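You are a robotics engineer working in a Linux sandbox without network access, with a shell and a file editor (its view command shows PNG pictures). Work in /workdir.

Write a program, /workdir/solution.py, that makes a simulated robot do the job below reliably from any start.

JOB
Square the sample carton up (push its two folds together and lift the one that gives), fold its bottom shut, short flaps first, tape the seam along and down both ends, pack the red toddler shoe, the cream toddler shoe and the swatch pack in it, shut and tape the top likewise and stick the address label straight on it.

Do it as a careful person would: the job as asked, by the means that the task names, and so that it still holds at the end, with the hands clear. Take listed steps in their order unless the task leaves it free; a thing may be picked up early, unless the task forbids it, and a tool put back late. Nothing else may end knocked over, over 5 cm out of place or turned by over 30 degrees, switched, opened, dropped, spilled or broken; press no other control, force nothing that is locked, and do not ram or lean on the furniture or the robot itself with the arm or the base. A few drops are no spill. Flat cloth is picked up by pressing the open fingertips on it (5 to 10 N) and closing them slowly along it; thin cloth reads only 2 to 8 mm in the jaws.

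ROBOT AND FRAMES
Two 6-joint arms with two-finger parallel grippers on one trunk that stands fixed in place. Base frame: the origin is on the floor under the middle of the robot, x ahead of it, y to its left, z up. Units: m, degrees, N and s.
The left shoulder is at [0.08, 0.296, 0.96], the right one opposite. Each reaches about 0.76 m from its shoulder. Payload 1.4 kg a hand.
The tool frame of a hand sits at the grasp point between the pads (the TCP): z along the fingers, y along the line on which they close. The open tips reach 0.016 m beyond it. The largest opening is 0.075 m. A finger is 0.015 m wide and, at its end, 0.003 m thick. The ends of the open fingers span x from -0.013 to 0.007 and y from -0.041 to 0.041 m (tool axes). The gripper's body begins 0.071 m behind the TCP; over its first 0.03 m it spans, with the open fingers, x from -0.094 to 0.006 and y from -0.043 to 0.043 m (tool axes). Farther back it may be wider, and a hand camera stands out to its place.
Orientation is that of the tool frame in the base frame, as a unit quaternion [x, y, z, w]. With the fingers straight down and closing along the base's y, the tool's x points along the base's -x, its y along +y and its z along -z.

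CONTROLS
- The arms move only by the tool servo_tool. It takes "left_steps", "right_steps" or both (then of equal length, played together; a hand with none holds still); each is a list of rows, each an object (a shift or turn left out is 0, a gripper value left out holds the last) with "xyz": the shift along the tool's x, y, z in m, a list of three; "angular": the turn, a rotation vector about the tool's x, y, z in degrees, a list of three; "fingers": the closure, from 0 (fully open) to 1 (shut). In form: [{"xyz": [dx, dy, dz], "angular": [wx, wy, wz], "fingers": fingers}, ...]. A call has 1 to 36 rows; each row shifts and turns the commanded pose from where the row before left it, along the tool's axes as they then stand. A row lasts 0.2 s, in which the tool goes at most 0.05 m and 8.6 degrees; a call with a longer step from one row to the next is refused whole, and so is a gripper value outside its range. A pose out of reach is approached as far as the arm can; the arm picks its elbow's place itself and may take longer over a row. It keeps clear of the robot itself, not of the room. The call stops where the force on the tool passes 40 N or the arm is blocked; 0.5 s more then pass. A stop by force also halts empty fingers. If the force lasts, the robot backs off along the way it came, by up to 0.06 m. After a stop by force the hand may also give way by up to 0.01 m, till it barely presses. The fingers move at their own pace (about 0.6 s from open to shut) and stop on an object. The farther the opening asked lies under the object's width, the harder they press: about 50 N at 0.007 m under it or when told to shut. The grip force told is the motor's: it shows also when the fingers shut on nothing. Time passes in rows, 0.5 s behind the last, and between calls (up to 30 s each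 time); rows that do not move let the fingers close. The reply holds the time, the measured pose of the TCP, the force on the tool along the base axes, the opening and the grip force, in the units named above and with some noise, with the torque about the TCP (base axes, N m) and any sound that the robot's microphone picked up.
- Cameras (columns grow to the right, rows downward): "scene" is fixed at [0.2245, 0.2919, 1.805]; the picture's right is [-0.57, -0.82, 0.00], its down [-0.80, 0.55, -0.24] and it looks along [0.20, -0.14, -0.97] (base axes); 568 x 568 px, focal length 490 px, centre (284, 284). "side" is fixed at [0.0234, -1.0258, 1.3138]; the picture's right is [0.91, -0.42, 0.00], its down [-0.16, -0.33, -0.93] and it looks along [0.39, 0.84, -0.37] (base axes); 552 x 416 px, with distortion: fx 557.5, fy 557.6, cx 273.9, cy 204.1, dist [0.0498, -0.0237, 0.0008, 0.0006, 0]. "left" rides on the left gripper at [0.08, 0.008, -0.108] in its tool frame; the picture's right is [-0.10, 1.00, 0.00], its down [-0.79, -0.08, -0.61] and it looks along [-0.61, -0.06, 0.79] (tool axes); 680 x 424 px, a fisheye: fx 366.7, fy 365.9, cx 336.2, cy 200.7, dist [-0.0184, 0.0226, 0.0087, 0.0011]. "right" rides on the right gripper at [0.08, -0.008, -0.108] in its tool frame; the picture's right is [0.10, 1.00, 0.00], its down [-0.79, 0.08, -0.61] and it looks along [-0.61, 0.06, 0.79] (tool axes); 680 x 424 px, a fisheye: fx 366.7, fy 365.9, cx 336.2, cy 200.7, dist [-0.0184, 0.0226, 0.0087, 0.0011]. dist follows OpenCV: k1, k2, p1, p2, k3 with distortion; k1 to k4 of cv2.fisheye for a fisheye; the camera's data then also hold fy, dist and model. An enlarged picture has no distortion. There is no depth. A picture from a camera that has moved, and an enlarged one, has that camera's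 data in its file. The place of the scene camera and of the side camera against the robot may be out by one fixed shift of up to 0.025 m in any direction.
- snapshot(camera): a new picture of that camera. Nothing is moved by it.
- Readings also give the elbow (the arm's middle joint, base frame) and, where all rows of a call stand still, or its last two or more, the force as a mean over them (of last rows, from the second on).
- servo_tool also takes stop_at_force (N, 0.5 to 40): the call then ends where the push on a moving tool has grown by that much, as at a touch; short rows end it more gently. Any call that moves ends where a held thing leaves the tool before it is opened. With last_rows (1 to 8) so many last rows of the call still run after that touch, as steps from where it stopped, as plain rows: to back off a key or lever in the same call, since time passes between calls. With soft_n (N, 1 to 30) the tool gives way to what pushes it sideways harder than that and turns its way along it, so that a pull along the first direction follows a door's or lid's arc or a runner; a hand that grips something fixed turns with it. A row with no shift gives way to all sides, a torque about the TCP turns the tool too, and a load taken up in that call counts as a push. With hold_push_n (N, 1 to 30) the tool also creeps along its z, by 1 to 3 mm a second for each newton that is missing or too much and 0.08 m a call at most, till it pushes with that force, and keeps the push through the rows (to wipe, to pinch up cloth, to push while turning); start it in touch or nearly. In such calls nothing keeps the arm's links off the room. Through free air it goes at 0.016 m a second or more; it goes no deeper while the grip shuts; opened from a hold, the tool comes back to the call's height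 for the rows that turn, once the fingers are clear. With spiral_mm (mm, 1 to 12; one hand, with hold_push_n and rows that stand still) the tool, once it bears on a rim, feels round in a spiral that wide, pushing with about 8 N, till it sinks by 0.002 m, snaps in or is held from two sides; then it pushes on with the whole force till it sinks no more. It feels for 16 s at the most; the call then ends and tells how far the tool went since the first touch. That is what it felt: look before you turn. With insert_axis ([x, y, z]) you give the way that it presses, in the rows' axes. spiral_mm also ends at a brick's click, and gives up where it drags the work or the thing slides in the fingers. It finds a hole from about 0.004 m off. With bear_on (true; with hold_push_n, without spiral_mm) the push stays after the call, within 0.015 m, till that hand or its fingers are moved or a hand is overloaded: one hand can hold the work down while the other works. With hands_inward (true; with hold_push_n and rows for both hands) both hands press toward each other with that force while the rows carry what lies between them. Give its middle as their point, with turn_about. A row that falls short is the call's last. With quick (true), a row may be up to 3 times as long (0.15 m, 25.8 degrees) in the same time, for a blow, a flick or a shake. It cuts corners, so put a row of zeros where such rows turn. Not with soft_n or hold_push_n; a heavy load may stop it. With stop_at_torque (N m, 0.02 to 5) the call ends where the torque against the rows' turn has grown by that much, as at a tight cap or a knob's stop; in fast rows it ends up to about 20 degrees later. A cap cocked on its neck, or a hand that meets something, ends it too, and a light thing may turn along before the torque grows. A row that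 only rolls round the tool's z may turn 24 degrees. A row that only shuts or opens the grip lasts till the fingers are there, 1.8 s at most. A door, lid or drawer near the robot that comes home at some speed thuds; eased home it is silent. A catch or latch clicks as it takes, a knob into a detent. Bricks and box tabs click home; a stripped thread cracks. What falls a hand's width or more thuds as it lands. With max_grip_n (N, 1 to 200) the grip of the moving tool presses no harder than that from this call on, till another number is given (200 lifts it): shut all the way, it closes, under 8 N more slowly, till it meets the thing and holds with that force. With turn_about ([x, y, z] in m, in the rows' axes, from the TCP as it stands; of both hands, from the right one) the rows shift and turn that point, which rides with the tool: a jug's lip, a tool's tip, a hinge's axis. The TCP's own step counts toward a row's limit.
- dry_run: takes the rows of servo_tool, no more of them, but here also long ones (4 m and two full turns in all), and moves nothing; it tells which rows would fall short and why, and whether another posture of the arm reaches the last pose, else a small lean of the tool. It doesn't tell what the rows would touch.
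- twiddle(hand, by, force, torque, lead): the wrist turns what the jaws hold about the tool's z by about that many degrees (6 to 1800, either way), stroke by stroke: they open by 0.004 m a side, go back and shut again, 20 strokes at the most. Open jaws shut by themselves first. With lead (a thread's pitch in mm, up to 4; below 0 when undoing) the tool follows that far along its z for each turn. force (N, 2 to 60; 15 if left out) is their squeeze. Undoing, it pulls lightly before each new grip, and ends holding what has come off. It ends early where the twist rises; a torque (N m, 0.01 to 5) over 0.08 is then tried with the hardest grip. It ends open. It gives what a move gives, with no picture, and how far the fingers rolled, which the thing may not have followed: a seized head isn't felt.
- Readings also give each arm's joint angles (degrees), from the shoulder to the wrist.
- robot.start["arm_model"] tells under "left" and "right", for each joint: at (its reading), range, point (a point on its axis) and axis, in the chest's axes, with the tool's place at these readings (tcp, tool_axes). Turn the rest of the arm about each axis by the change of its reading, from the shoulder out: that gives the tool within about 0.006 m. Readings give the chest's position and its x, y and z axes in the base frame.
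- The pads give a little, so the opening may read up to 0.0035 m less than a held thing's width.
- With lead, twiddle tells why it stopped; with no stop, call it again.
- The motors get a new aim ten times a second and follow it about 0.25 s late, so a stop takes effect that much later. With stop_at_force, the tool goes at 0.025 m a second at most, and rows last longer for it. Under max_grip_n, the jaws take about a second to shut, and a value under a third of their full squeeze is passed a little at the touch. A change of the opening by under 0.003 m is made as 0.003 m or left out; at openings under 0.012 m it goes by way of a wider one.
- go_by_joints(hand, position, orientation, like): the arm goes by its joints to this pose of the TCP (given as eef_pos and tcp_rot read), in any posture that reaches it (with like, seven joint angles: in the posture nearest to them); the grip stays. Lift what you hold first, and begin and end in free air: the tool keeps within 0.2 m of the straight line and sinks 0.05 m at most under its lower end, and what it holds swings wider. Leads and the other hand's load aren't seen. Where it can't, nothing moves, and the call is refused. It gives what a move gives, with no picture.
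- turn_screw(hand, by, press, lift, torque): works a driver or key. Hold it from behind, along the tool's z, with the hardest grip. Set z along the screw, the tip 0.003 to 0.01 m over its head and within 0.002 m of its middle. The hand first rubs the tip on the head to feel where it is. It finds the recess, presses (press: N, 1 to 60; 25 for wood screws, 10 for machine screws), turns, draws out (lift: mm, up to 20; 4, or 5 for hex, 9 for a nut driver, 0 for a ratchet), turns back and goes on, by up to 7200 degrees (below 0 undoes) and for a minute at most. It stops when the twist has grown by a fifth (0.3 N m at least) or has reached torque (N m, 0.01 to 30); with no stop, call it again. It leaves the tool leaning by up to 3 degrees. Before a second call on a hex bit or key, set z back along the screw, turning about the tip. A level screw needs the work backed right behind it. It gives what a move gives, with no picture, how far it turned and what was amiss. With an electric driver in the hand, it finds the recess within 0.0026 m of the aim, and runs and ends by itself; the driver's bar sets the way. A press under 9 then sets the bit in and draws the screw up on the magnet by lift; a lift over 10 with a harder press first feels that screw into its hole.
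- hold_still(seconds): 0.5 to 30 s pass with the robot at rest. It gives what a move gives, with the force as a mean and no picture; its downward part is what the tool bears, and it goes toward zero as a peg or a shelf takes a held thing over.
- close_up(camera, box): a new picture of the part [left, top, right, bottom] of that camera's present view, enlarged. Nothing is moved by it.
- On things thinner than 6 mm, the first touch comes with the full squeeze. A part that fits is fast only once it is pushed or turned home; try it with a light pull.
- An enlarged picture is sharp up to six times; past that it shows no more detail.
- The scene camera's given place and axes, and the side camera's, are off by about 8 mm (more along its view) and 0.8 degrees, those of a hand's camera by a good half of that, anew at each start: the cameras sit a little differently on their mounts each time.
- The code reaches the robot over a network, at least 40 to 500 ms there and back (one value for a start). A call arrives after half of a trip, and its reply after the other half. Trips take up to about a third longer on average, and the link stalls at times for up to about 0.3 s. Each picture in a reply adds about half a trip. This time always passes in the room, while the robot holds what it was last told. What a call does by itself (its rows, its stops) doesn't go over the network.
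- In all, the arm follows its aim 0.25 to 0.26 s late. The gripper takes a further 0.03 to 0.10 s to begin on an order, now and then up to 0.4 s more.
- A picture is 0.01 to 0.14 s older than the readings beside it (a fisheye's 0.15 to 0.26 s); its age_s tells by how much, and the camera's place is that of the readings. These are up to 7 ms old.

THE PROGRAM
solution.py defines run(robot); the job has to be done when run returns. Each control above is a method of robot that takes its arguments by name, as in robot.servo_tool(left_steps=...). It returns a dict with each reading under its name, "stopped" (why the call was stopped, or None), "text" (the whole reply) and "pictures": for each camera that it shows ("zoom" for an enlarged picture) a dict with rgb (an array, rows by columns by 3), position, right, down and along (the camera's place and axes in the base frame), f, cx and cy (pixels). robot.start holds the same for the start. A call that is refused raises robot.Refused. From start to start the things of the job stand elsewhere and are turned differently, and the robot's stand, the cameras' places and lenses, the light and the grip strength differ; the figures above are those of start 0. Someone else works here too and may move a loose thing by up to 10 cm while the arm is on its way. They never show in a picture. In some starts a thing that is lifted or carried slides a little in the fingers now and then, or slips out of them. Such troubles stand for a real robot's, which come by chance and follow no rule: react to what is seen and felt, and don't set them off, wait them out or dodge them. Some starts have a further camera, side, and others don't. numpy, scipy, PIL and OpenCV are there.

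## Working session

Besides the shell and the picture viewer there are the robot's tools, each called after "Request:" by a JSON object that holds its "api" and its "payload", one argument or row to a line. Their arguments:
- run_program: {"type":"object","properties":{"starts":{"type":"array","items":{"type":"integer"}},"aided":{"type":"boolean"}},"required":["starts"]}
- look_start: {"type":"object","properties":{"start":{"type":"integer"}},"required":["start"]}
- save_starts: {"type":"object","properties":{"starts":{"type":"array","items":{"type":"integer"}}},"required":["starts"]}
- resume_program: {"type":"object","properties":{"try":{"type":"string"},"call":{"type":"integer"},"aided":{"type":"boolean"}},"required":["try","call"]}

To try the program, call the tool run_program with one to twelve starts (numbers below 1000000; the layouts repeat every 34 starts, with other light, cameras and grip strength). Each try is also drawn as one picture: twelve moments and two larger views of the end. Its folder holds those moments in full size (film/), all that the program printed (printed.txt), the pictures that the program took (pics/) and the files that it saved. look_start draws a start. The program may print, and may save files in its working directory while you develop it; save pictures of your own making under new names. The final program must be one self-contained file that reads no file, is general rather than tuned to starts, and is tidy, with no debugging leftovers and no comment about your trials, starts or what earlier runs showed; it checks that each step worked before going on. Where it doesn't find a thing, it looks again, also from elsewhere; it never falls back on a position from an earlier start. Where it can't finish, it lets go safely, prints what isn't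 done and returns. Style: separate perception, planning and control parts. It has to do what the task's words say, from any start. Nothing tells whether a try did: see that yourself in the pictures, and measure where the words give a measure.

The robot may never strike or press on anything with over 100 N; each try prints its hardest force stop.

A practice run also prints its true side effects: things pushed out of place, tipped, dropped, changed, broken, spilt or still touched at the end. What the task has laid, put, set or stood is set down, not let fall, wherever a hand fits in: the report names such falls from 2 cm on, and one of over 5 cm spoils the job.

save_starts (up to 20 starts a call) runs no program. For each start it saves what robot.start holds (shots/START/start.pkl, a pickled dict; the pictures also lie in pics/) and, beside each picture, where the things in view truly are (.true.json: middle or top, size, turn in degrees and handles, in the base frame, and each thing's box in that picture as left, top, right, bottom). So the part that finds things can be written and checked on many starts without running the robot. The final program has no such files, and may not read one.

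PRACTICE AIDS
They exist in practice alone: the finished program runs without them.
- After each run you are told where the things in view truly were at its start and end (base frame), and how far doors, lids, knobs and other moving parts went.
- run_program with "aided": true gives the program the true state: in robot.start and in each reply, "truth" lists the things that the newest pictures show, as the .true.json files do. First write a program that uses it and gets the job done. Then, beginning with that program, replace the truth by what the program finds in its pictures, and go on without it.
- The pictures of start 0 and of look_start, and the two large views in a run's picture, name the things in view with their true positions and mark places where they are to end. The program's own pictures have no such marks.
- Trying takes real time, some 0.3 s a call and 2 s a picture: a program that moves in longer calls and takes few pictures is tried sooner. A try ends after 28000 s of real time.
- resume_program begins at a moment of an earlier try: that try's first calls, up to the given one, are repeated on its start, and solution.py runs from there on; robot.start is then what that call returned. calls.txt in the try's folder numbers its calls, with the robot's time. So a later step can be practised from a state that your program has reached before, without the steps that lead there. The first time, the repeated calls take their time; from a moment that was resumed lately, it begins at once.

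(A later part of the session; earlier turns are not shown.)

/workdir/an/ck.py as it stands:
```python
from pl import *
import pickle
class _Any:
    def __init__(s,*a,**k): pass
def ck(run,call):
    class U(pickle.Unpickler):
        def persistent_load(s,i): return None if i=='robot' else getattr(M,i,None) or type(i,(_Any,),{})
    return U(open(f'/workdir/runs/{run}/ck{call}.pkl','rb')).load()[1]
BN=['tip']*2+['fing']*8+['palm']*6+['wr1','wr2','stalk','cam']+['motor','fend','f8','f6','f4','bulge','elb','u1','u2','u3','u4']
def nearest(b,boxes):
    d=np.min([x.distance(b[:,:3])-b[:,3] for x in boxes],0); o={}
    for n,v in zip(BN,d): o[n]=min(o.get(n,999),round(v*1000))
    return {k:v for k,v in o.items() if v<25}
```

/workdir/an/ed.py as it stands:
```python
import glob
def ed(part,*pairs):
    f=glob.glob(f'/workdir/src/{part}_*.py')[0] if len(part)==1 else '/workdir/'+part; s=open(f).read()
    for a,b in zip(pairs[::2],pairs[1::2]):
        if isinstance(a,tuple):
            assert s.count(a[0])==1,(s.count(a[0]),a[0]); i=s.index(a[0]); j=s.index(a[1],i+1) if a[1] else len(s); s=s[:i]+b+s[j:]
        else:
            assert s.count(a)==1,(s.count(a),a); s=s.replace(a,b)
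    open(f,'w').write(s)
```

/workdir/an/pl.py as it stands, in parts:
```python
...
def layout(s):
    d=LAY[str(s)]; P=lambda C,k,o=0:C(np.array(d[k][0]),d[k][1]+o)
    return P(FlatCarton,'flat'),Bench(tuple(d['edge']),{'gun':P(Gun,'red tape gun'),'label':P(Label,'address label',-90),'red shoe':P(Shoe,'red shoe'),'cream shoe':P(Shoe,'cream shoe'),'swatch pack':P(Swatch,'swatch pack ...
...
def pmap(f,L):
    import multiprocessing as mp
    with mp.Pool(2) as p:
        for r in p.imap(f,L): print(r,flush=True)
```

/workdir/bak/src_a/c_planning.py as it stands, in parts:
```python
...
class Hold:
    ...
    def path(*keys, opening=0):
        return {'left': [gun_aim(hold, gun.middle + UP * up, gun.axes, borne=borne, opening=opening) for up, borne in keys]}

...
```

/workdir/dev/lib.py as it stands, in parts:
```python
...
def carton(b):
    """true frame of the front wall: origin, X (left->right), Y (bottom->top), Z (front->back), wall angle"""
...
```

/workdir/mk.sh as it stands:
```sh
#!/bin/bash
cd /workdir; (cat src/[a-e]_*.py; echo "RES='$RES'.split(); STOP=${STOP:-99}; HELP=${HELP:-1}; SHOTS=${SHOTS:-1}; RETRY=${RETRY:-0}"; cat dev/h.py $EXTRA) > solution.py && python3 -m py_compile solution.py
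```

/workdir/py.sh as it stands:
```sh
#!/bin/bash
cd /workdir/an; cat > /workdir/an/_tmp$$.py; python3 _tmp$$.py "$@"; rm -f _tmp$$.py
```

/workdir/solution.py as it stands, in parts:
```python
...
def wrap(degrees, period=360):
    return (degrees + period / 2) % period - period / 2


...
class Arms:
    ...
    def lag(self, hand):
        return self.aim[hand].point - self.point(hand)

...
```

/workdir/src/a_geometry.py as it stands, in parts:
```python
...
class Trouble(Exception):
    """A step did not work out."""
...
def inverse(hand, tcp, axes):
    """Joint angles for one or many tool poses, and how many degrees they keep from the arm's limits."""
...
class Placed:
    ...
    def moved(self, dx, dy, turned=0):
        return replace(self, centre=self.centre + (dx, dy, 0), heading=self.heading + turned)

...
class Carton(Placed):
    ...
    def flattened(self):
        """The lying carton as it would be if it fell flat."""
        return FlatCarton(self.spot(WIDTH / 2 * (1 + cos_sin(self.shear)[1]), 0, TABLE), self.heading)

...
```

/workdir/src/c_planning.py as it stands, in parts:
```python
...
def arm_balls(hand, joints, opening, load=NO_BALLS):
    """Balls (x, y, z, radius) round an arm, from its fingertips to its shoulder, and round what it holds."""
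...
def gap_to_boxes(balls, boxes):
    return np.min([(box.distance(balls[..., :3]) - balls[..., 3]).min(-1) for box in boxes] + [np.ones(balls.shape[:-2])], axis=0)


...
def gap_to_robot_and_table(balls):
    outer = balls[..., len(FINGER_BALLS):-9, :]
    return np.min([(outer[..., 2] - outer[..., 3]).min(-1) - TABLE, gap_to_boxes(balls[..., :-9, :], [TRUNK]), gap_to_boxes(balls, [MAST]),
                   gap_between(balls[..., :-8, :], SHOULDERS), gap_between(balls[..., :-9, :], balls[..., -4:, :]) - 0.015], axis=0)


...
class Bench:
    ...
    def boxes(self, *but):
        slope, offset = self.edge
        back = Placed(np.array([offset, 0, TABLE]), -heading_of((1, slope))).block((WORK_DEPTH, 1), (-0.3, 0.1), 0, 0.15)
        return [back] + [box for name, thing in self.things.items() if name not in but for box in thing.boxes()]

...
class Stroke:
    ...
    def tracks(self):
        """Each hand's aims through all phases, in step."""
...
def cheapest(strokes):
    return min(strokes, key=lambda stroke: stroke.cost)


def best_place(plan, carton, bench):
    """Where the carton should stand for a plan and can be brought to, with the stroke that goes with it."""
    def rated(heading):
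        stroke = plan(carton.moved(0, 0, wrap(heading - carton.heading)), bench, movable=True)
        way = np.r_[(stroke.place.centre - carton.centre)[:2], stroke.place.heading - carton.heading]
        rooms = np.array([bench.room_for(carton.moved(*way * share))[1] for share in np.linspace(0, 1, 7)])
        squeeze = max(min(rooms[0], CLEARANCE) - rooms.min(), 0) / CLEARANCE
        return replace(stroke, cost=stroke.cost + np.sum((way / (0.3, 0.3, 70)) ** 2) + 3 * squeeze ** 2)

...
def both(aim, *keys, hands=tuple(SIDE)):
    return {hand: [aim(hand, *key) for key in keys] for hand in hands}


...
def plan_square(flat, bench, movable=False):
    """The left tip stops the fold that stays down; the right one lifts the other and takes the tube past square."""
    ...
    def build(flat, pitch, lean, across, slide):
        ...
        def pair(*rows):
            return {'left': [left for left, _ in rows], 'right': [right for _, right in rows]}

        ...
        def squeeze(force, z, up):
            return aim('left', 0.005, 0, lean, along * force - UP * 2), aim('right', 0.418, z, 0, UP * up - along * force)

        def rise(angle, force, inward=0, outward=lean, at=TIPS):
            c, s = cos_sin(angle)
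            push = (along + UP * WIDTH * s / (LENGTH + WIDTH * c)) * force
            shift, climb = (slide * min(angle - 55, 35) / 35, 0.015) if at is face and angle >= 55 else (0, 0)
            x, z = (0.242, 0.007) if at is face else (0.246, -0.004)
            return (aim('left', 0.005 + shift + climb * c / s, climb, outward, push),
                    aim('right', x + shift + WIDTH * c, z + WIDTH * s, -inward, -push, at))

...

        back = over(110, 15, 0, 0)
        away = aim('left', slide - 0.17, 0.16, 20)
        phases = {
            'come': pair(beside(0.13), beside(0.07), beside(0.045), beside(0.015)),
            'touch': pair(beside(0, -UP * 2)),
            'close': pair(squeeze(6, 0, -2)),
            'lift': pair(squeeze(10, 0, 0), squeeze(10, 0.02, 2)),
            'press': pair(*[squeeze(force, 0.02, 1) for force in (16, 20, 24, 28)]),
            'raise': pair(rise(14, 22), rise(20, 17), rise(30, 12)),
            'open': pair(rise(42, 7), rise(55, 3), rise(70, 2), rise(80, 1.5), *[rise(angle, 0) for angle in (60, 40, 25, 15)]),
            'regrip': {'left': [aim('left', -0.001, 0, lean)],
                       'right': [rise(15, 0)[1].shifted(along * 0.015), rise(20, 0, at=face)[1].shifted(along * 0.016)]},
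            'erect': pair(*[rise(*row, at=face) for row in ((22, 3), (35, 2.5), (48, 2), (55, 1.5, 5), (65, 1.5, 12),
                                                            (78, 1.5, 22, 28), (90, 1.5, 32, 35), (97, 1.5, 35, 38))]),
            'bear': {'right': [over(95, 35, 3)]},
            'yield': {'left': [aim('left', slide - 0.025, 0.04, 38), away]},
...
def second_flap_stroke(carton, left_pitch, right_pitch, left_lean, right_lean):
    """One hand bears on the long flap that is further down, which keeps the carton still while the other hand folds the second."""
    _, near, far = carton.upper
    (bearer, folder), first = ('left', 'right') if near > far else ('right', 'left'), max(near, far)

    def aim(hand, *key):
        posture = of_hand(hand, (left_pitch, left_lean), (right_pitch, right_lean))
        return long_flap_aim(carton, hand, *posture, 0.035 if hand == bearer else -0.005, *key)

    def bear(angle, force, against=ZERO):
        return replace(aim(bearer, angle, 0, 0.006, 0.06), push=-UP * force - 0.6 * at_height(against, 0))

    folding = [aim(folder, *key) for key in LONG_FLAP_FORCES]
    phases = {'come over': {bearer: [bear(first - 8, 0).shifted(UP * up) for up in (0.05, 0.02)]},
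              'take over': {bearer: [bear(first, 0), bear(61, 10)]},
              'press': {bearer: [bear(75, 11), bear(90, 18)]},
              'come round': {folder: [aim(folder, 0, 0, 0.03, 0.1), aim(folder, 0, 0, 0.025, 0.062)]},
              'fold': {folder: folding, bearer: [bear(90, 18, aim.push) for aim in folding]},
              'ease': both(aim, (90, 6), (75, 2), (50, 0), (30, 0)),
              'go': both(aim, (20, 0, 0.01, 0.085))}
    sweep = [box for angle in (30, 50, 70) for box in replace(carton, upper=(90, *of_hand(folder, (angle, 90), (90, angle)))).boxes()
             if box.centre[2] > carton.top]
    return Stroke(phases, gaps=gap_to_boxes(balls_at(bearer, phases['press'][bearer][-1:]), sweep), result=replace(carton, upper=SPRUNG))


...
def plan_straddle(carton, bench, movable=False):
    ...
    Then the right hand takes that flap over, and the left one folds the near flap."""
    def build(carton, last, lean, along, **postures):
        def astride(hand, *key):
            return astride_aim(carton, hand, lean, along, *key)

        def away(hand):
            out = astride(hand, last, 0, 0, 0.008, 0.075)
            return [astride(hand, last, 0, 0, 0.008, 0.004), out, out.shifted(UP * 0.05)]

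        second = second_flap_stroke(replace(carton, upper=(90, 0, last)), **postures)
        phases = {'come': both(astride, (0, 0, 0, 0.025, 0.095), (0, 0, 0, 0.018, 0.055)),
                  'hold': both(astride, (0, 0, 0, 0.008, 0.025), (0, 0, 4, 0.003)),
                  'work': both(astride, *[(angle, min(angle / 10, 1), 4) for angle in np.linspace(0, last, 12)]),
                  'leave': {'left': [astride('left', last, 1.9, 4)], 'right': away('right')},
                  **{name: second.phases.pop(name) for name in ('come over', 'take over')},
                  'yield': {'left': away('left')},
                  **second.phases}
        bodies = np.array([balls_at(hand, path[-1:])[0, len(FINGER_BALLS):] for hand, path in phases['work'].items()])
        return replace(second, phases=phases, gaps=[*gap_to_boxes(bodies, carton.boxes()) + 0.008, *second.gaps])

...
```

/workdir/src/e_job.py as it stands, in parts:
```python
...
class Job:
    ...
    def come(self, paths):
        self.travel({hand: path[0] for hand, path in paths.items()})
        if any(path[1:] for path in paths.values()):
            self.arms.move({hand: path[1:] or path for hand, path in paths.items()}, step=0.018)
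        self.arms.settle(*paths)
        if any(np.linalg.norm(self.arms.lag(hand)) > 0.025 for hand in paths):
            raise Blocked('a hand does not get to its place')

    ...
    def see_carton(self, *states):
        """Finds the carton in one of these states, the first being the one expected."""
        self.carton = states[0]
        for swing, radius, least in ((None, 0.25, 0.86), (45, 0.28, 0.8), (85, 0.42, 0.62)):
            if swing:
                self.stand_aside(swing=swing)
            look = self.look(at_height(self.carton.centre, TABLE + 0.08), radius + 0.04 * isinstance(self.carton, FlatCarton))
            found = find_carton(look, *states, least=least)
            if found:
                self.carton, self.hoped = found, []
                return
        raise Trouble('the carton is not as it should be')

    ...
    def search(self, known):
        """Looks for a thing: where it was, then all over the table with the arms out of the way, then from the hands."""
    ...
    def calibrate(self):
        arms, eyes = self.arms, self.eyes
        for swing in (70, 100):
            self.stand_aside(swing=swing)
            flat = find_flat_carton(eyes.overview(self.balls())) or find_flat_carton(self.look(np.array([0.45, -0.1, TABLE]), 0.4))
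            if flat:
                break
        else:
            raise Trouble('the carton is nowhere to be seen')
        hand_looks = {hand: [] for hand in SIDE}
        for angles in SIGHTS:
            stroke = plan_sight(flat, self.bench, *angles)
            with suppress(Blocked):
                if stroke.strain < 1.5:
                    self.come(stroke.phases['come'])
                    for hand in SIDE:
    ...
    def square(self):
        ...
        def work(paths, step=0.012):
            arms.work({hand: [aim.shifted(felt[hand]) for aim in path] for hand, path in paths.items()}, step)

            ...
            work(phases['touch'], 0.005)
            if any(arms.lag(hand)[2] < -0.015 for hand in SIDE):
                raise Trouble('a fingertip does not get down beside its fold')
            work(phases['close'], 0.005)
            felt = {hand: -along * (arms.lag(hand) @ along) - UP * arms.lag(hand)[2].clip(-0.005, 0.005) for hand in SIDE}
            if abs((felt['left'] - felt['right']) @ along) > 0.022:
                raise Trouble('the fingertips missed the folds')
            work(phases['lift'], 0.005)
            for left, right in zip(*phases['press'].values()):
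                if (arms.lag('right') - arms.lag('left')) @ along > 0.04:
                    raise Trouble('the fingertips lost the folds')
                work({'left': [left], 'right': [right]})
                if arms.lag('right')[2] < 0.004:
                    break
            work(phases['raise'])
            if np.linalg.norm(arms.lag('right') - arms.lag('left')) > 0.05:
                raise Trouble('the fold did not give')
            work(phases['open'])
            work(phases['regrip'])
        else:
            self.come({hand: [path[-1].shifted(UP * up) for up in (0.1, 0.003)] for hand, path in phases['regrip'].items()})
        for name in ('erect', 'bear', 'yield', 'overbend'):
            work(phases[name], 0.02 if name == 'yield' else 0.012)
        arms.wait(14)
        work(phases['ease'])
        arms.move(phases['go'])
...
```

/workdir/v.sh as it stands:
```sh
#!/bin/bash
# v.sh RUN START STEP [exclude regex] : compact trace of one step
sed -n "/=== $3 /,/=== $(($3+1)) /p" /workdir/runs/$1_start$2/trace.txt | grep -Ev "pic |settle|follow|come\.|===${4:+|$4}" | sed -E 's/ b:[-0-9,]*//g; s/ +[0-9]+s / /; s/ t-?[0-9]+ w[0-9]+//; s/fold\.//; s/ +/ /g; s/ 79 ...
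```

```bash
cd /workdir && grep -n "pic" runs/057_start78/trace.txt | tail -6; ls runs/057_start78/film | head -20; sed -n '/=== 1 /,$p' runs/057_start78/trace.txt | grep -E "^ *(4[7-9]|5[2-6]|7[4-9]) " | cut -c1-110; grep "SEE label" runs/057_start78/trace.txt
```

```text
56:   pic 47 close_up scene
64:   pic 52 close_up scene
84:   pic 71 close_up scene
89:   pic 74 close_up scene
100:   pic 82 close_up scene
110:   pic 88 snapshot scene
00_0s.png
01_15s.png
02_31s.png
03_51s.png
04_64s.png
05_82s.png
06_103s.png
07_131s.png
08_149s.png
09_194s.png
10_219s.png
11_236s.png
 48  102s follow.travel.come       l[-4 3 -4] r[1 1 1] c[385 -155 747] h-113 t0 w2 b:0,0,-,- t:0,0,-,0  
 49  105s come.square              l[0 0 0] r[0 0 0] c[385 -154 747] h-113 t0 w2 b:0,0,-,- t:0,0,0,-  
 53  124s follow.travel.come       l[0 -1 1] r[2 2 3] c[385 -155 747] h-113 t0 w2 b:0,0,-,- t:0,0,-,0  
 54  127s come.square              l[0 0 0] r[3 -5 0] c[385 -154 747] h-113 t0 w2 b:0,0,-,- t:0,0,0,-  
 55  128s settle.come.square       r[2 -4 0] c[385 -154 747] h-113 t0 w2 b:0,0,-,- t:0,0,0,-  
 56  129s settle.come.square       r[3 -4 0] c[385 -154 747] h-113 t0 w2 b:0,0,-,- t:0,0,0,-  
 75  203s follow.travel.come       l[0 4 -3] r[1 0 2] c[376 -165 747] h-114 t0 w2 b:0,0,-,0 t:0,0,-,-  
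 76  206s come.square              l[-1 -2 -2] r[-2 -11 -9] c[376 -165 747] h-114 t0 w2 b:0,0,-,0 t:0,0,-,-  
 77  207s settle.come.square       l[-2 0 -2] r[-2 -10 -8] c[376 -165 747] h-114 t0 w2 b:0,0,-,0 t:0,0,-,-  
 78  208s settle.come.square       r[-1 -9 -5] c[376 -165 747] h-114 t0 w2 b:0,0,-,0 t:0,0,-,-  
 79  209s square                   l[0 0 0] r[0 0 0] c[376 -165 747] h-114 t0 w2 b:0,0,-,0 t:0,0,-,-  
   SEE label [293 -443] 177.2 err [9 -1] 0.2  
```

View /workdir/runs/057_start78/film.png

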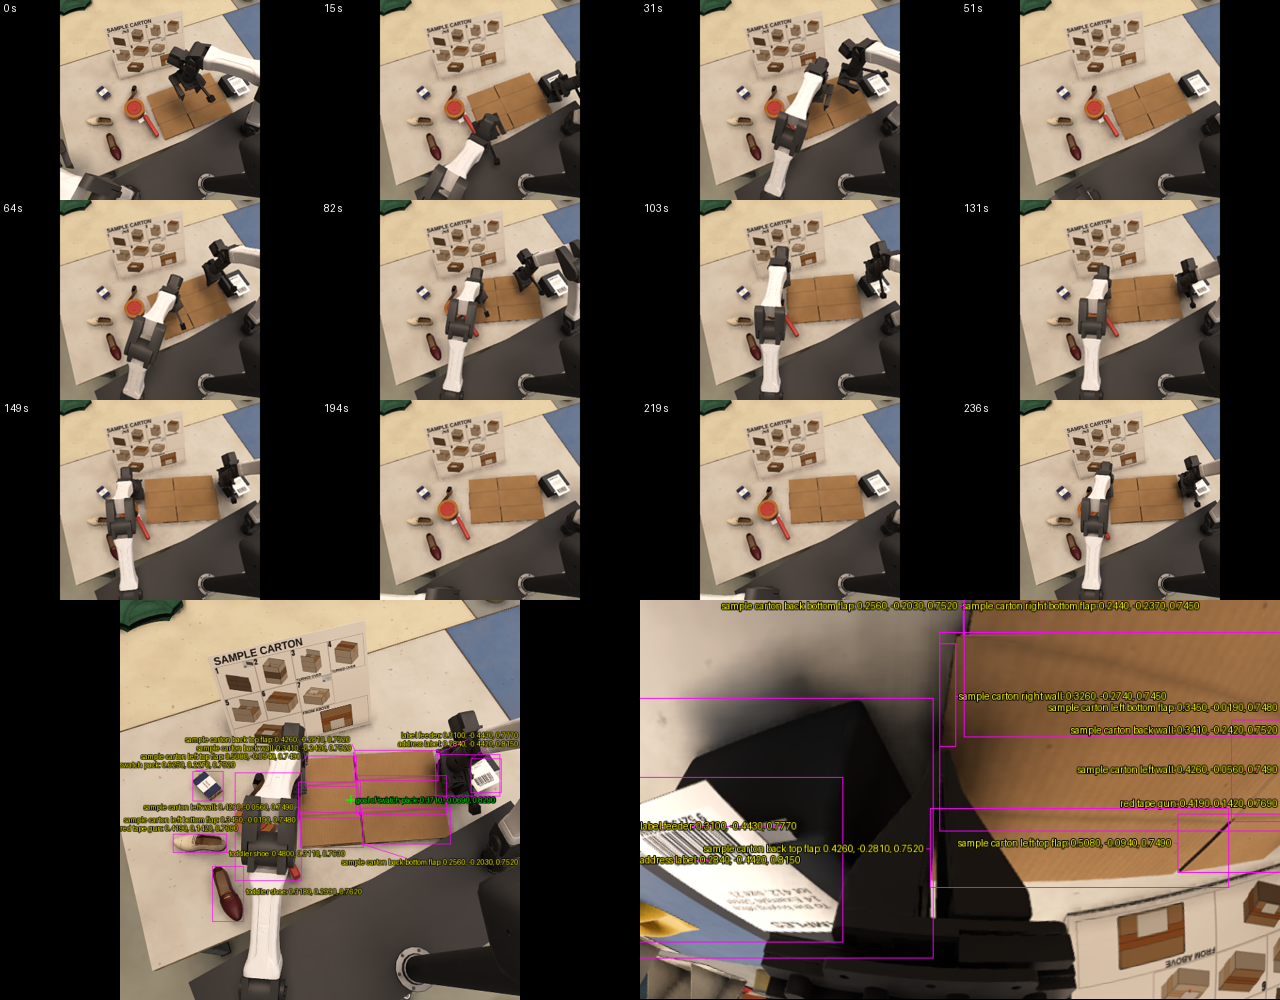

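```bash
cd /workdir && cat > an/sq.py <<'E'
from ck import *
def why(s,bench,but=('gun',)):
    o=[]
    for h,tr in s.tracks().items():
        q,sl=inverse(h,np.array([a.tcp for a in tr]),np.array([a.axes for a in tr])); b=arm_balls(h,q,[a.opening for a in tr])
        for n,g,lim in (('jl',sl,4),('box',gap_to_boxes(b,bench.boxes(*but))*1000,8),('work',(gap_to_boxes(b[:,s.bare:],s.work)+s.snug)*1000,8),('rob',gap_to_robot_and_table(b)*1000,8)):
            if g.min()<lim: o.append('%s.%s%d@%d'%(h[0],n,g.min(),g.argmin()))
    return ' '.join(o)+' gaps '+' '.join('%d'%(g*1000) for g in s.gaps)
def one(n):
    flat,bench=layout(n); s=plan_square(flat,bench); s=s if s.sound else best_place(plan_square,flat,bench)
    return '%d %.2f h%d>%d d%s %s'%(n,s.strain,flat.heading,s.place.heading,((s.place.centre-flat.centre)[:2]*1000).round(),why(s,bench))
if __name__=='__main__': pmap(one,[int(a) for a in sys.argv[1:]] or range(34))
E
cd an; python3 sq.py; cd ..; ./py.sh <<'E'
from sq import *
flat,bench=layout(10); print(bench.edge)
for h in (-115,-97,-80,-62):
    s=plan_square(flat.moved(0,0,h-flat.heading),bench,movable=True); print('%.2f %.2f'%(s.strain,s.cost),s.place,why(s,bench))
E
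```

```text
0 0.50 h-84>-84 d[0. 0.] r.box7@4 gaps 11 13
1 0.06 h-112>-112 d[0. 0.]  gaps 31 27
2 0.01 h-89>-82 d[15. 19.]  gaps 14 29 101 19
3 0.19 h-179>-114 d[  7. -60.]  gaps 13 32 87 11
4 0.30 h-83>-97 d[-49. -17.]  gaps 12 94 49 9
5 0.50 h-91>-91 d[0. 0.] r.box6@4 gaps 13 12
6 0.01 h-90>-91 d[  3. -17.]  gaps 13 56 77 17
7 0.01 h-84>-85 d[  5. -30.]  gaps 14 80 104 29
8 0.51 h-91>-91 d[0. 0.] r.box6@4 gaps 12 12
9 0.40 h-111>-111 d[0. 0.]  gaps 22 30
10 1.34 h-97>-95 d[ 9. 19.] l.work7@23 r.box1@4 gaps -4 6 127 8
11 0.06 h-99>-60 d[-9. -5.]  gaps 17 40 14 13
12 0.00 h-79>-79 d[0. 0.]  gaps 16 25
13 0.00 h-89>-91 d[  5. -25.]  gaps 13 120 55 26
14 0.46 h-97>-97 d[0. 0.] r.box7@4 gaps 12 13
15 0.18 h-79>-66 d[ 16. -10.]  gaps 18 21 70 11
16 0.09 h-88>-81 d[ 9. 13.]  gaps 18 25 124 16
17 0.14 h-86>-94 d[38. 21.]  gaps 13 18 119 23
18 0.49 h-94>-94 d[0. 0.] r.box7@4 gaps 13 13
19 0.02 h-116>-101 d[-35. -30.]  gaps 20 46 86 18
20 0.67 h-85>-85 d[0. 0.]  gaps 4 69
21 0.17 h-103>-103 d[0. 0.]  gaps 35 104
22 0.56 h-97>-97 d[0. 0.] r.box6@4 gaps 58 44
23 0.50 h-90>-90 d[0. 0.] r.box6@4 gaps 13 13
24 0.50 h-83>-83 d[0. 0.] r.box6@4 gaps 32 12
25 0.08 h-79>-60 d[-37.  34.]  gaps 60 26 34 13
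26 0.17 h-109>-109 d[0. 0.]  gaps 22 59
27 0.76 h-80>-74 d[9. 5.] r.box3@4 gaps 3 12 139 7
28 0.57 h-84>-84 d[0. 0.] l.work6@23 r.jl3@37 r.box7@4 gaps 6 74
29 0.17 h-77>-75 d[-34.  33.]  gaps 11 17 105 14
30 0.11 h-100>-100 d[0. 0.]  gaps 71 23
31 0.00 h-101>-101 d[0. 0.]  gaps 24 56
32 0.03 h-66>-66 d[0. 0.]  gaps 13 50
33 0.52 h-95>-95 d[0. 0.] r.box6@4 gaps 12 12
(0.10000000000000026, 0.18000000000000002)
1.32 2.06 FlatCarton(centre=array([ 0.3939, -0.1449,  0.828 ]), heading=np.float64(-114.08363370402745)) r.box2@4 gaps -4 24 115 0
1.34 2.28 FlatCarton(centre=array([ 0.3447, -0.1461,  0.828 ]), heading=np.float64(-95.54116113310303)) l.work7@23 r.box1@4 gaps -4 6 127 8
0.25 0.07 FlatCarton(centre=array([ 0.3825, -0.1626,  0.828 ]), heading=np.float64(-85.20019766367813))  gaps 11 21 131 10
1.27 1.04 FlatCarton(centre=array([ 0.365 , -0.1619,  0.828 ]), heading=np.float64(-73.85718090139541))  gaps 13 47 77 -3
```

```bash
cd /workdir && ./py.sh <<'E'
from ed import ed
ed('c', '''    def rated(heading):
        stroke = plan(carton.moved(0, 0, wrap(heading - carton.heading)), bench, movable=True)''', '''    def rated(heading, ahead=0.0):
        stroke = plan(carton.moved(ahead, 0, wrap(heading - carton.heading)), bench, movable=True)''',
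'''    return cheapest(map(rated, (np.clip(carton.heading, -100, -80), -115, -62)))
''', '''    best = cheapest(map(rated, (np.clip(carton.heading, -100, -80), -115, -62)))
    for ahead, heading in itertools.product((0.02, -0.03), (-80, -103, -70)):
        if best.strain > 0.6:
            best = cheapest([best, rated(heading, ahead)])
    return best
''')
E
cp src/c_planning.py /tmp/c.py; cp src/e_job.py /tmp/e.py
./py.sh <<'E'
from ed import ed
ed('c', "[squeeze(force, 0.02, 1) for force in (16, 20, 24, 28)]", "[rise(12, force) for force in (14, 17, 20, 22, 24, 26, 28, 30)]")
ed('e', "if arms.lag('right')[2] < 0.004:", "if False:")
E
ls runs/057_start79/*.pkl runs/057_start78/*.pkl; RES="057_start79 $(ls runs/057_start79/ck[1-9]*.pkl | head -1 | sed -E 's/.*ck([0-9]+).pkl/\1/')" STOP=2 HELP=0 SHOTS=0 ./mk.sh; cp /tmp/c.py src/c_planning.py; cp /tmp/e.py src/e_job.py; grep "^RES=" solution.py
```

```text
runs/057_start78/ck0.pkl
runs/057_start78/ck30.pkl
runs/057_start78/log.pkl
runs/057_start78/see.pkl
runs/057_start79/ck0.pkl
runs/057_start79/ck31.pkl
runs/057_start79/log.pkl
runs/057_start79/see.pkl
RES='057_start79 31'.split(); STOP=2; HELP=0; SHOTS=0; RETRY=0
```

Request:
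{"api": "resume_program", "payload": {
  "try": "057_start79",
  "call": 31,
  "aided": true
}}

```text
start 79: the program ran to its end; ended at 135 s after 32 calls; force stops 0; side effects: parcel is still touched; parcel back is still touched; picture: runs/058_start79/film.png
truly, at the start (base frame, m): toddler shoe middle [0.376, 0.325, 0.762], turned -4.0 degrees; sample carton inside top [0.426, -0.021, 0.828], turned -99.0 degrees; toddler shoe middle [0.399, 0.449, 0.763], turned 105.0 degrees; swatch pack middle [0.597, 0.436, 0.752], turned 135.0 degrees; address label middle [0.497, -0.405, 0.815], turned -115.0 degrees; label feeder middle [0.521, -0.416, 0.777], turned -115.0 degrees; sample carton right bottom flap middle [0.35, -0.217, 0.745], turned to -0.0 degrees (shut 90.0, open 0.0); sample carton back bottom flap middle [0.352, -0.182, 0.752], turned to 0.0 degrees (shut 90.0, open 0.0); red tape gun middle [0.468, 0.16, 0.769], turned 14.0 degrees; sample carton left bottom flap middle [0.387, 0.02, 0.749], turned to 0.0 degrees (shut 90.0, open 0.0); sample carton back wall middle [0.444, -0.196, 0.752], turned to 178.0 degrees (shut 90.0, open 0.0); sample carton front bottom flap middle [0.378, -0.014, 0.742], turned to 0.0 degrees (shut 90.0, open 0.0); sample carton left wall middle [0.476, 0.006, 0.749], turned to 2.0 degrees (shut 90.0, open 0.0); sample carton back top flap middle [0.537, -0.21, 0.752], turned to 0.0 degrees (shut 90.0, open 0.0); sample carton left top flap middle [0.565, -0.007, 0.749], turned to 0.0 degrees (shut 90.0, open 0.0); cream jar middle [0.301, -0.808, 0.763], turned -92.0 degrees
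truly, at the end (base frame, m): sample carton middle [0.451, -0.037, 0.745], turned -75.0 degrees; toddler shoe middle [0.376, 0.325, 0.762], turned -4.0 degrees; sample carton inside top [0.407, -0.046, 0.832], turned -75.0 degrees; toddler shoe middle [0.399, 0.449, 0.763], turned 105.0 degrees; swatch pack middle [0.597, 0.436, 0.752], turned 135.0 degrees; address label middle [0.497, -0.405, 0.815], turned -115.0 degrees; sample carton right wall middle [0.506, -0.234, 0.76], turned to 6.0 degrees (shut 90.0, open 0.0); sample carton left wall middle [0.442, -0.002, 0.757], turned to 6.0 degrees (shut 90.0, open 0.0); label feeder middle [0.521, -0.416, 0.777], turned -115.0 degrees; red tape gun middle [0.468, 0.161, 0.769], turned 12.0 degrees; sample carton back wall middle [0.496, -0.199, 0.772], turned to 174.0 degrees (shut 90.0, open 0.0); sample carton right bottom flap middle [0.419, -0.258, 0.76], turned to -0.0 degrees (shut 90.0, open 0.0); sample carton left bottom flap middle [0.355, -0.026, 0.757], turned to 0.3 degrees (shut 90.0, open 0.0); sample carton left top flap middle [0.528, 0.022, 0.757], turned to 0.0 degrees (shut 90.0, open 0.0); sample carton back bottom flap middle [0.406, -0.224, 0.772], turned to -0.0 degrees (shut 90.0, open 0.0); sample carton back top flap middle [0.586, -0.174, 0.772], turned to 0.0 degrees (shut 90.0, open 0.0)
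truly, parts that move: sample carton right bottom flap turns from 90 (shut) to 0 (open) degrees: -0 at the start, -0 to -0 on the way, -0 at the end; sample carton back bottom flap turns from 90 (shut) to 0 (open) degrees: 0 at the start, 0 to 0 on the way, -0 at the end; sample carton left bottom flap turns from 90 (shut) to 0 (open) degrees: 0 at the start, 0 to 0.4 on the way, 0.3 at the end; sample carton back wall turns from 90 (shut) to 0 (open) degrees: 178 at the start, 170.2 to 178 on the way, 174 at the end; sample carton front bottom flap turns from 90 (shut) to 0 (open) degrees: 0 at the start, 0 to 0 on the way, 0 at the end; sample carton left wall turns from 90 (shut) to 0 (open) degrees: 2 at the start, 2 to 9.8 on the way, 6 at the end; sample carton back top flap turns from 90 (shut) to 0 (open) degrees: 0 at the start, 0 to 0 on the way, 0 at the end; sample carton left top flap turns from 90 (shut) to 0 (open) degrees: 0 at the start, 0 to 0 on the way, 0 at the end
FAILED 1 square the carton up Blocked('stopped in row 3 (left hand): the arm was blocked (hand on something outside); the commanded pose is now the measured one')
```

```bash
cd /workdir && cat > sq.sh <<'E'
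#!/bin/bash
sed -n '/=== 1 /,/=== 2 /p' /workdir/runs/$1_start$2/trace.txt | grep -E '^ *[0-9]+ +[0-9]+s square|!!' | sed -E 's/^ *([0-9]+) +[0-9]+s square */\1 /; s/ b:.*//; s/ +/ /g; s/ t-?[0-9]+//' | head -${3:-20}
E
chmod +x sq.sh; ./sq.sh 058 79 13
```

```text
52 l[4 -3 1]f2 r[3 -1 -2]f2 c[473 -109 747] h-73 w2
53 l[1 5 -1]f6 r[2 3 -2]f6 c[476 -118 747] h-73 w2
54 l[1 2 0]f10 r[4 -1 3]f10 c[475 -117 755] h-73 w2
55 l[1 3 -1]f14 r[5 2 11]f14 c[474 -118 756] h-74 w2
56 l[1 3 -1]f17 r[7 0 11]f17 c[474 -118 757] h-74 w8
57 l[0 4 -2]f20 r[7 -1 10]f20 c[474 -118 757] h-74 w8
58 l[-1 5 -3]f22 r[7 -1 9]f22 c[473 -117 757] h-74 w9
59 l[-1 5 -3]f24 r[8 -2 10]f24 c[473 -117 757] h-74 w9
60 l[-1 5 -3]f26 r[8 -3 8]f26 c[473 -118 758] h-74 w9
61 l[-2 6 -3]f28 r[9 -4 8]f28 c[473 -118 758] h-74 w9
62 l[0 0 0] r[0 0 0] c[474 -118 759] h-74 w6
!! FAILED 1 square the carton up Blocked('stopped in row 3 (left hand): the arm was blocked (hand on something outside); the commanded pose is now the measured one')
```

```bash
cd /workdir && ./py.sh <<'E'
import glob,re,numpy as np
o=[]
for f in sorted(glob.glob('/workdir/runs/05[1567]_start*/trace.txt')):
    L=[re.search(r'square +l\[(.*?)\]f(\d+) r\[(.*?)\].* h(-?\d+) t-?\d+ w(\d+)',l) for l in open(f)]; L=[m for m in L if m]
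    for a,b in zip(L,L[1:]):
        if b[2]=='12':
            h=np.radians(int(a[4])); al=np.array([np.cos(h),np.sin(h),0]); g=lambda m:(np.array(m[1].split(),float)-np.array(m[3].split(),float))@al
            o.append('%s:%.0f/w%s'%(f[-12:-10],g(b)-g(a),b[5]))
print(' '.join(o))
E
W=130 ./v.sh 057 77 4 | head -5;  sed -n '/=== 4 /,$p' runs/057_start77/trace.txt | grep -v "pic\|settle" | sed -E 's/ t:.*//; s/ +/ /g; s/ t-?[0-9]+ w[0-9]+//' | sed -n '8,24p'
```

```text
68:7/w30 69:0/w32 70:5/w29 71:1/w33 72:4/w31 73:5/w31 83:3/w31 93:3/w32 68:7/w30 69:2/w34 70:2/w31 74:-1/w34 75:5/w30 76:4/w32 83:4/w31 93:3/w31 68:4/w30 69:1/w33 70:6/w30 74:1/w33 75:5/w31 76:4/w31 83:6/w30 93:3/w32 77:5/w32 78:19/w2 79:19/w2 80:3/w31
 PLAN strain 0.05
 84 push_flaps.WORK l[4 -6 3]f7 r[21 -4 8]f8 c[363 -134 875] h-113 t:0,-,14,-1 
 86 EASE l[-1 2 -4] r[0 -2 -2] c[381 -141 876] h-113 t:-,0,2,0 
 87 GO l[-2 2 -3] r[0 -1 -3] 
 SEE carton 0.1s [372 -146] -114.8 err [-9 -5] -1.0 shear 2 
 SEE carton 0.1s [372 -146] -114.8 err [-9 -5] -1.0 shear 2 
!! Trying again: a long flap stands up again.
 90 260s draw_back.let_go l[0 -1 1] r[0 1 1] c[381 -141 876] h-113 b:98,97,53,14
 91 267s follow.travel.stand_aside l[1 1 1] r[1 -1 0] c[381 -141 876] h-113 b:-,97,53,14
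 SEE carton 0.1s [372 -144] -113.7 err [-9 -3] 0.1 shear 2 
 SEE carton 0.1s [368 -144] -113.6 err [-13 -3] 0.2 shear 0 
 PLAN strain 0.00
 95 276s follow.travel.come l[3 -1 0] c[381 -141 876] h-113 b:98,97,53,14
 96 277s come.push_flaps.fold l[1 -2 2] c[381 -141 876] h-113 b:98,97,53,14
 98 281s push_flaps.fold.TAKE OVER l[8 -10 25]f10 c[378 -139 876] h-113 b:98,97,85,14
!! Trying again: a flap does not go down.
 99 284s draw_back.let_go l[-2 0 1] r[-1 0 1] c[384 -140 876] h-113 b:98,97,53,13
100 291s follow.travel.stand_aside l[-1 -1 4] r[-2 1 1] c[383 -140 876] h-113 b:-,97,53,13
 SEE carton 0.1s [370 -144] -113.4 err [-13 -3] 0.3 shear -0 
 SEE carton 0.1s [369 -143] -113.6 err [-15 -2] 0.2 shear -0 BAD
 PLAN strain 0.00
104 300s follow.travel.come l[-2 1 0] c[384 -140 876] h-113 b:98,97,53,13
```

```bash
cd /workdir && ./py.sh <<'E'
from ed import ed
ed('c', """              'take over': {bearer: [bear(first, 0), bear(61, 10)]},
              'press': {bearer: [bear(75, 11), bear(90, 18)]},
""", """              'press': {bearer: [bear(first, 0), bear(61, 10), bear(75, 11), bear(90, 18)]},
""", """                  **{name: second.phases.pop(name) for name in ('come over', 'take over')},
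                  'yield': {'left': away('left')},
                  **second.phases}
""", """                  'come over': second.phases.pop('come over'),
                  'take over': {'right': press[:2]},
                  'yield': {'left': away('left')},
                  'press': {'right': press[2:]},
                  **second.phases}
""", """**postures)
        phases = {'come': both(astride""", """**postures)
        press = second.phases.pop('press')['right']
        phases = {'come': both(astride""",
"pair(*[squeeze(force, 0.02, 1) for force in (16, 20, 24, 28)])", "pair(squeeze(18, 0.02, 1), squeeze(25, 0.022, 2))")
ed('e', ("""            for left, right in zip(*phases['press']""", """            work(phases['open'])"""), """            if closing() < -0.04:
                raise Trouble('the fingertips lost the folds')
            work(phases['press'])
            pressed = closing()
            work(phases['raise'])
            if not -0.04 < closing() < pressed + 0.013:
                work({hand: [replace(path[-1], push=path[-1].push * share) for share in (1, 0)] for hand, path in phases['close'].items()})
                raise Trouble('the fold did not give')
""", """        if flat:
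            self.come(phases['come'])
""", """        def closing():
            \"\"\"How much the hands still lack of their way toward each other.\"\"\"
            return (arms.lag('left') - arms.lag('right')) @ along

        if flat:
            self.come(phases['come'])
""", """                self.carton, self.hoped = found, []
""", """                fallen = isinstance(found, Carton) and found.lying and found.shear < -82
                self.carton, self.hoped = found.flattened() if fallen else found, []
""")
E
grep -E "SEE|CAL" runs/057_start77/trace.txt | cut -c1-150 | head -14
```

```text
   SEE carton 0.1s [420 -117] -110.3   
   CAL 0.91 [4 -8 -6] {'left': (array([-0.6, -0. ,  0.6,  2.3,  0.3, -0.1]), '[-1 0 0]'), 'right': (array([ 0.1, -0.1,  0.6,  2.6,  1.2,  0.2]), '[0 2
   SEE gun [448 131] 8.3 err [-17 -1] 0.3  BAD
   SEE label [338 -444] 172.6 err [-12 1] 0.6  
   SEE red shoe [371 253] 353.3 err [-16 -3] -0.7  BAD
   SEE cream shoe [543 296] 349.1 err [-19 0] 0.1  BAD
   SEE swatch pack [350 368] 7.0 err [-17 -1] -0.0  BAD
   SEE carton 0.4s [429 -133] -110.0 err [-15 -1] 0.4 shear 3 BAD
   SEE carton 0.3s [371 -139] -107.1 err [-16 -4] 0.8 shear -2 BAD
   SEE carton 2.4s NONE   
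   SEE carton 0.2s [370 -141] -106.6 err [-15 -2] 0.2 shear -2 BAD
   SEE carton 0.1s [369 -144] -106.5 err [-16 -2] 0.2 shear -1 BAD
   SEE carton 0.1s [372 -146] -114.8 err [-9 -5] -1.0 shear 2 
   SEE carton 0.1s [372 -144] -113.7 err [-9 -3] 0.1 shear 2 
```

```bash
cd /workdir && HELP=0 SHOTS=0 RETRY=1 ./mk.sh && cp -r src bak/src_c12b; cd an; timeout 500 python3 fake.py 10 11
```

```text
10 cpu 51 calls 365 t 1271 15: [high lab 1.10]
11 cpu 37 calls 348 t 1225 8: [high swa 1.06] 9: [room -40 26] [room -39 30] [room -26 26]
```

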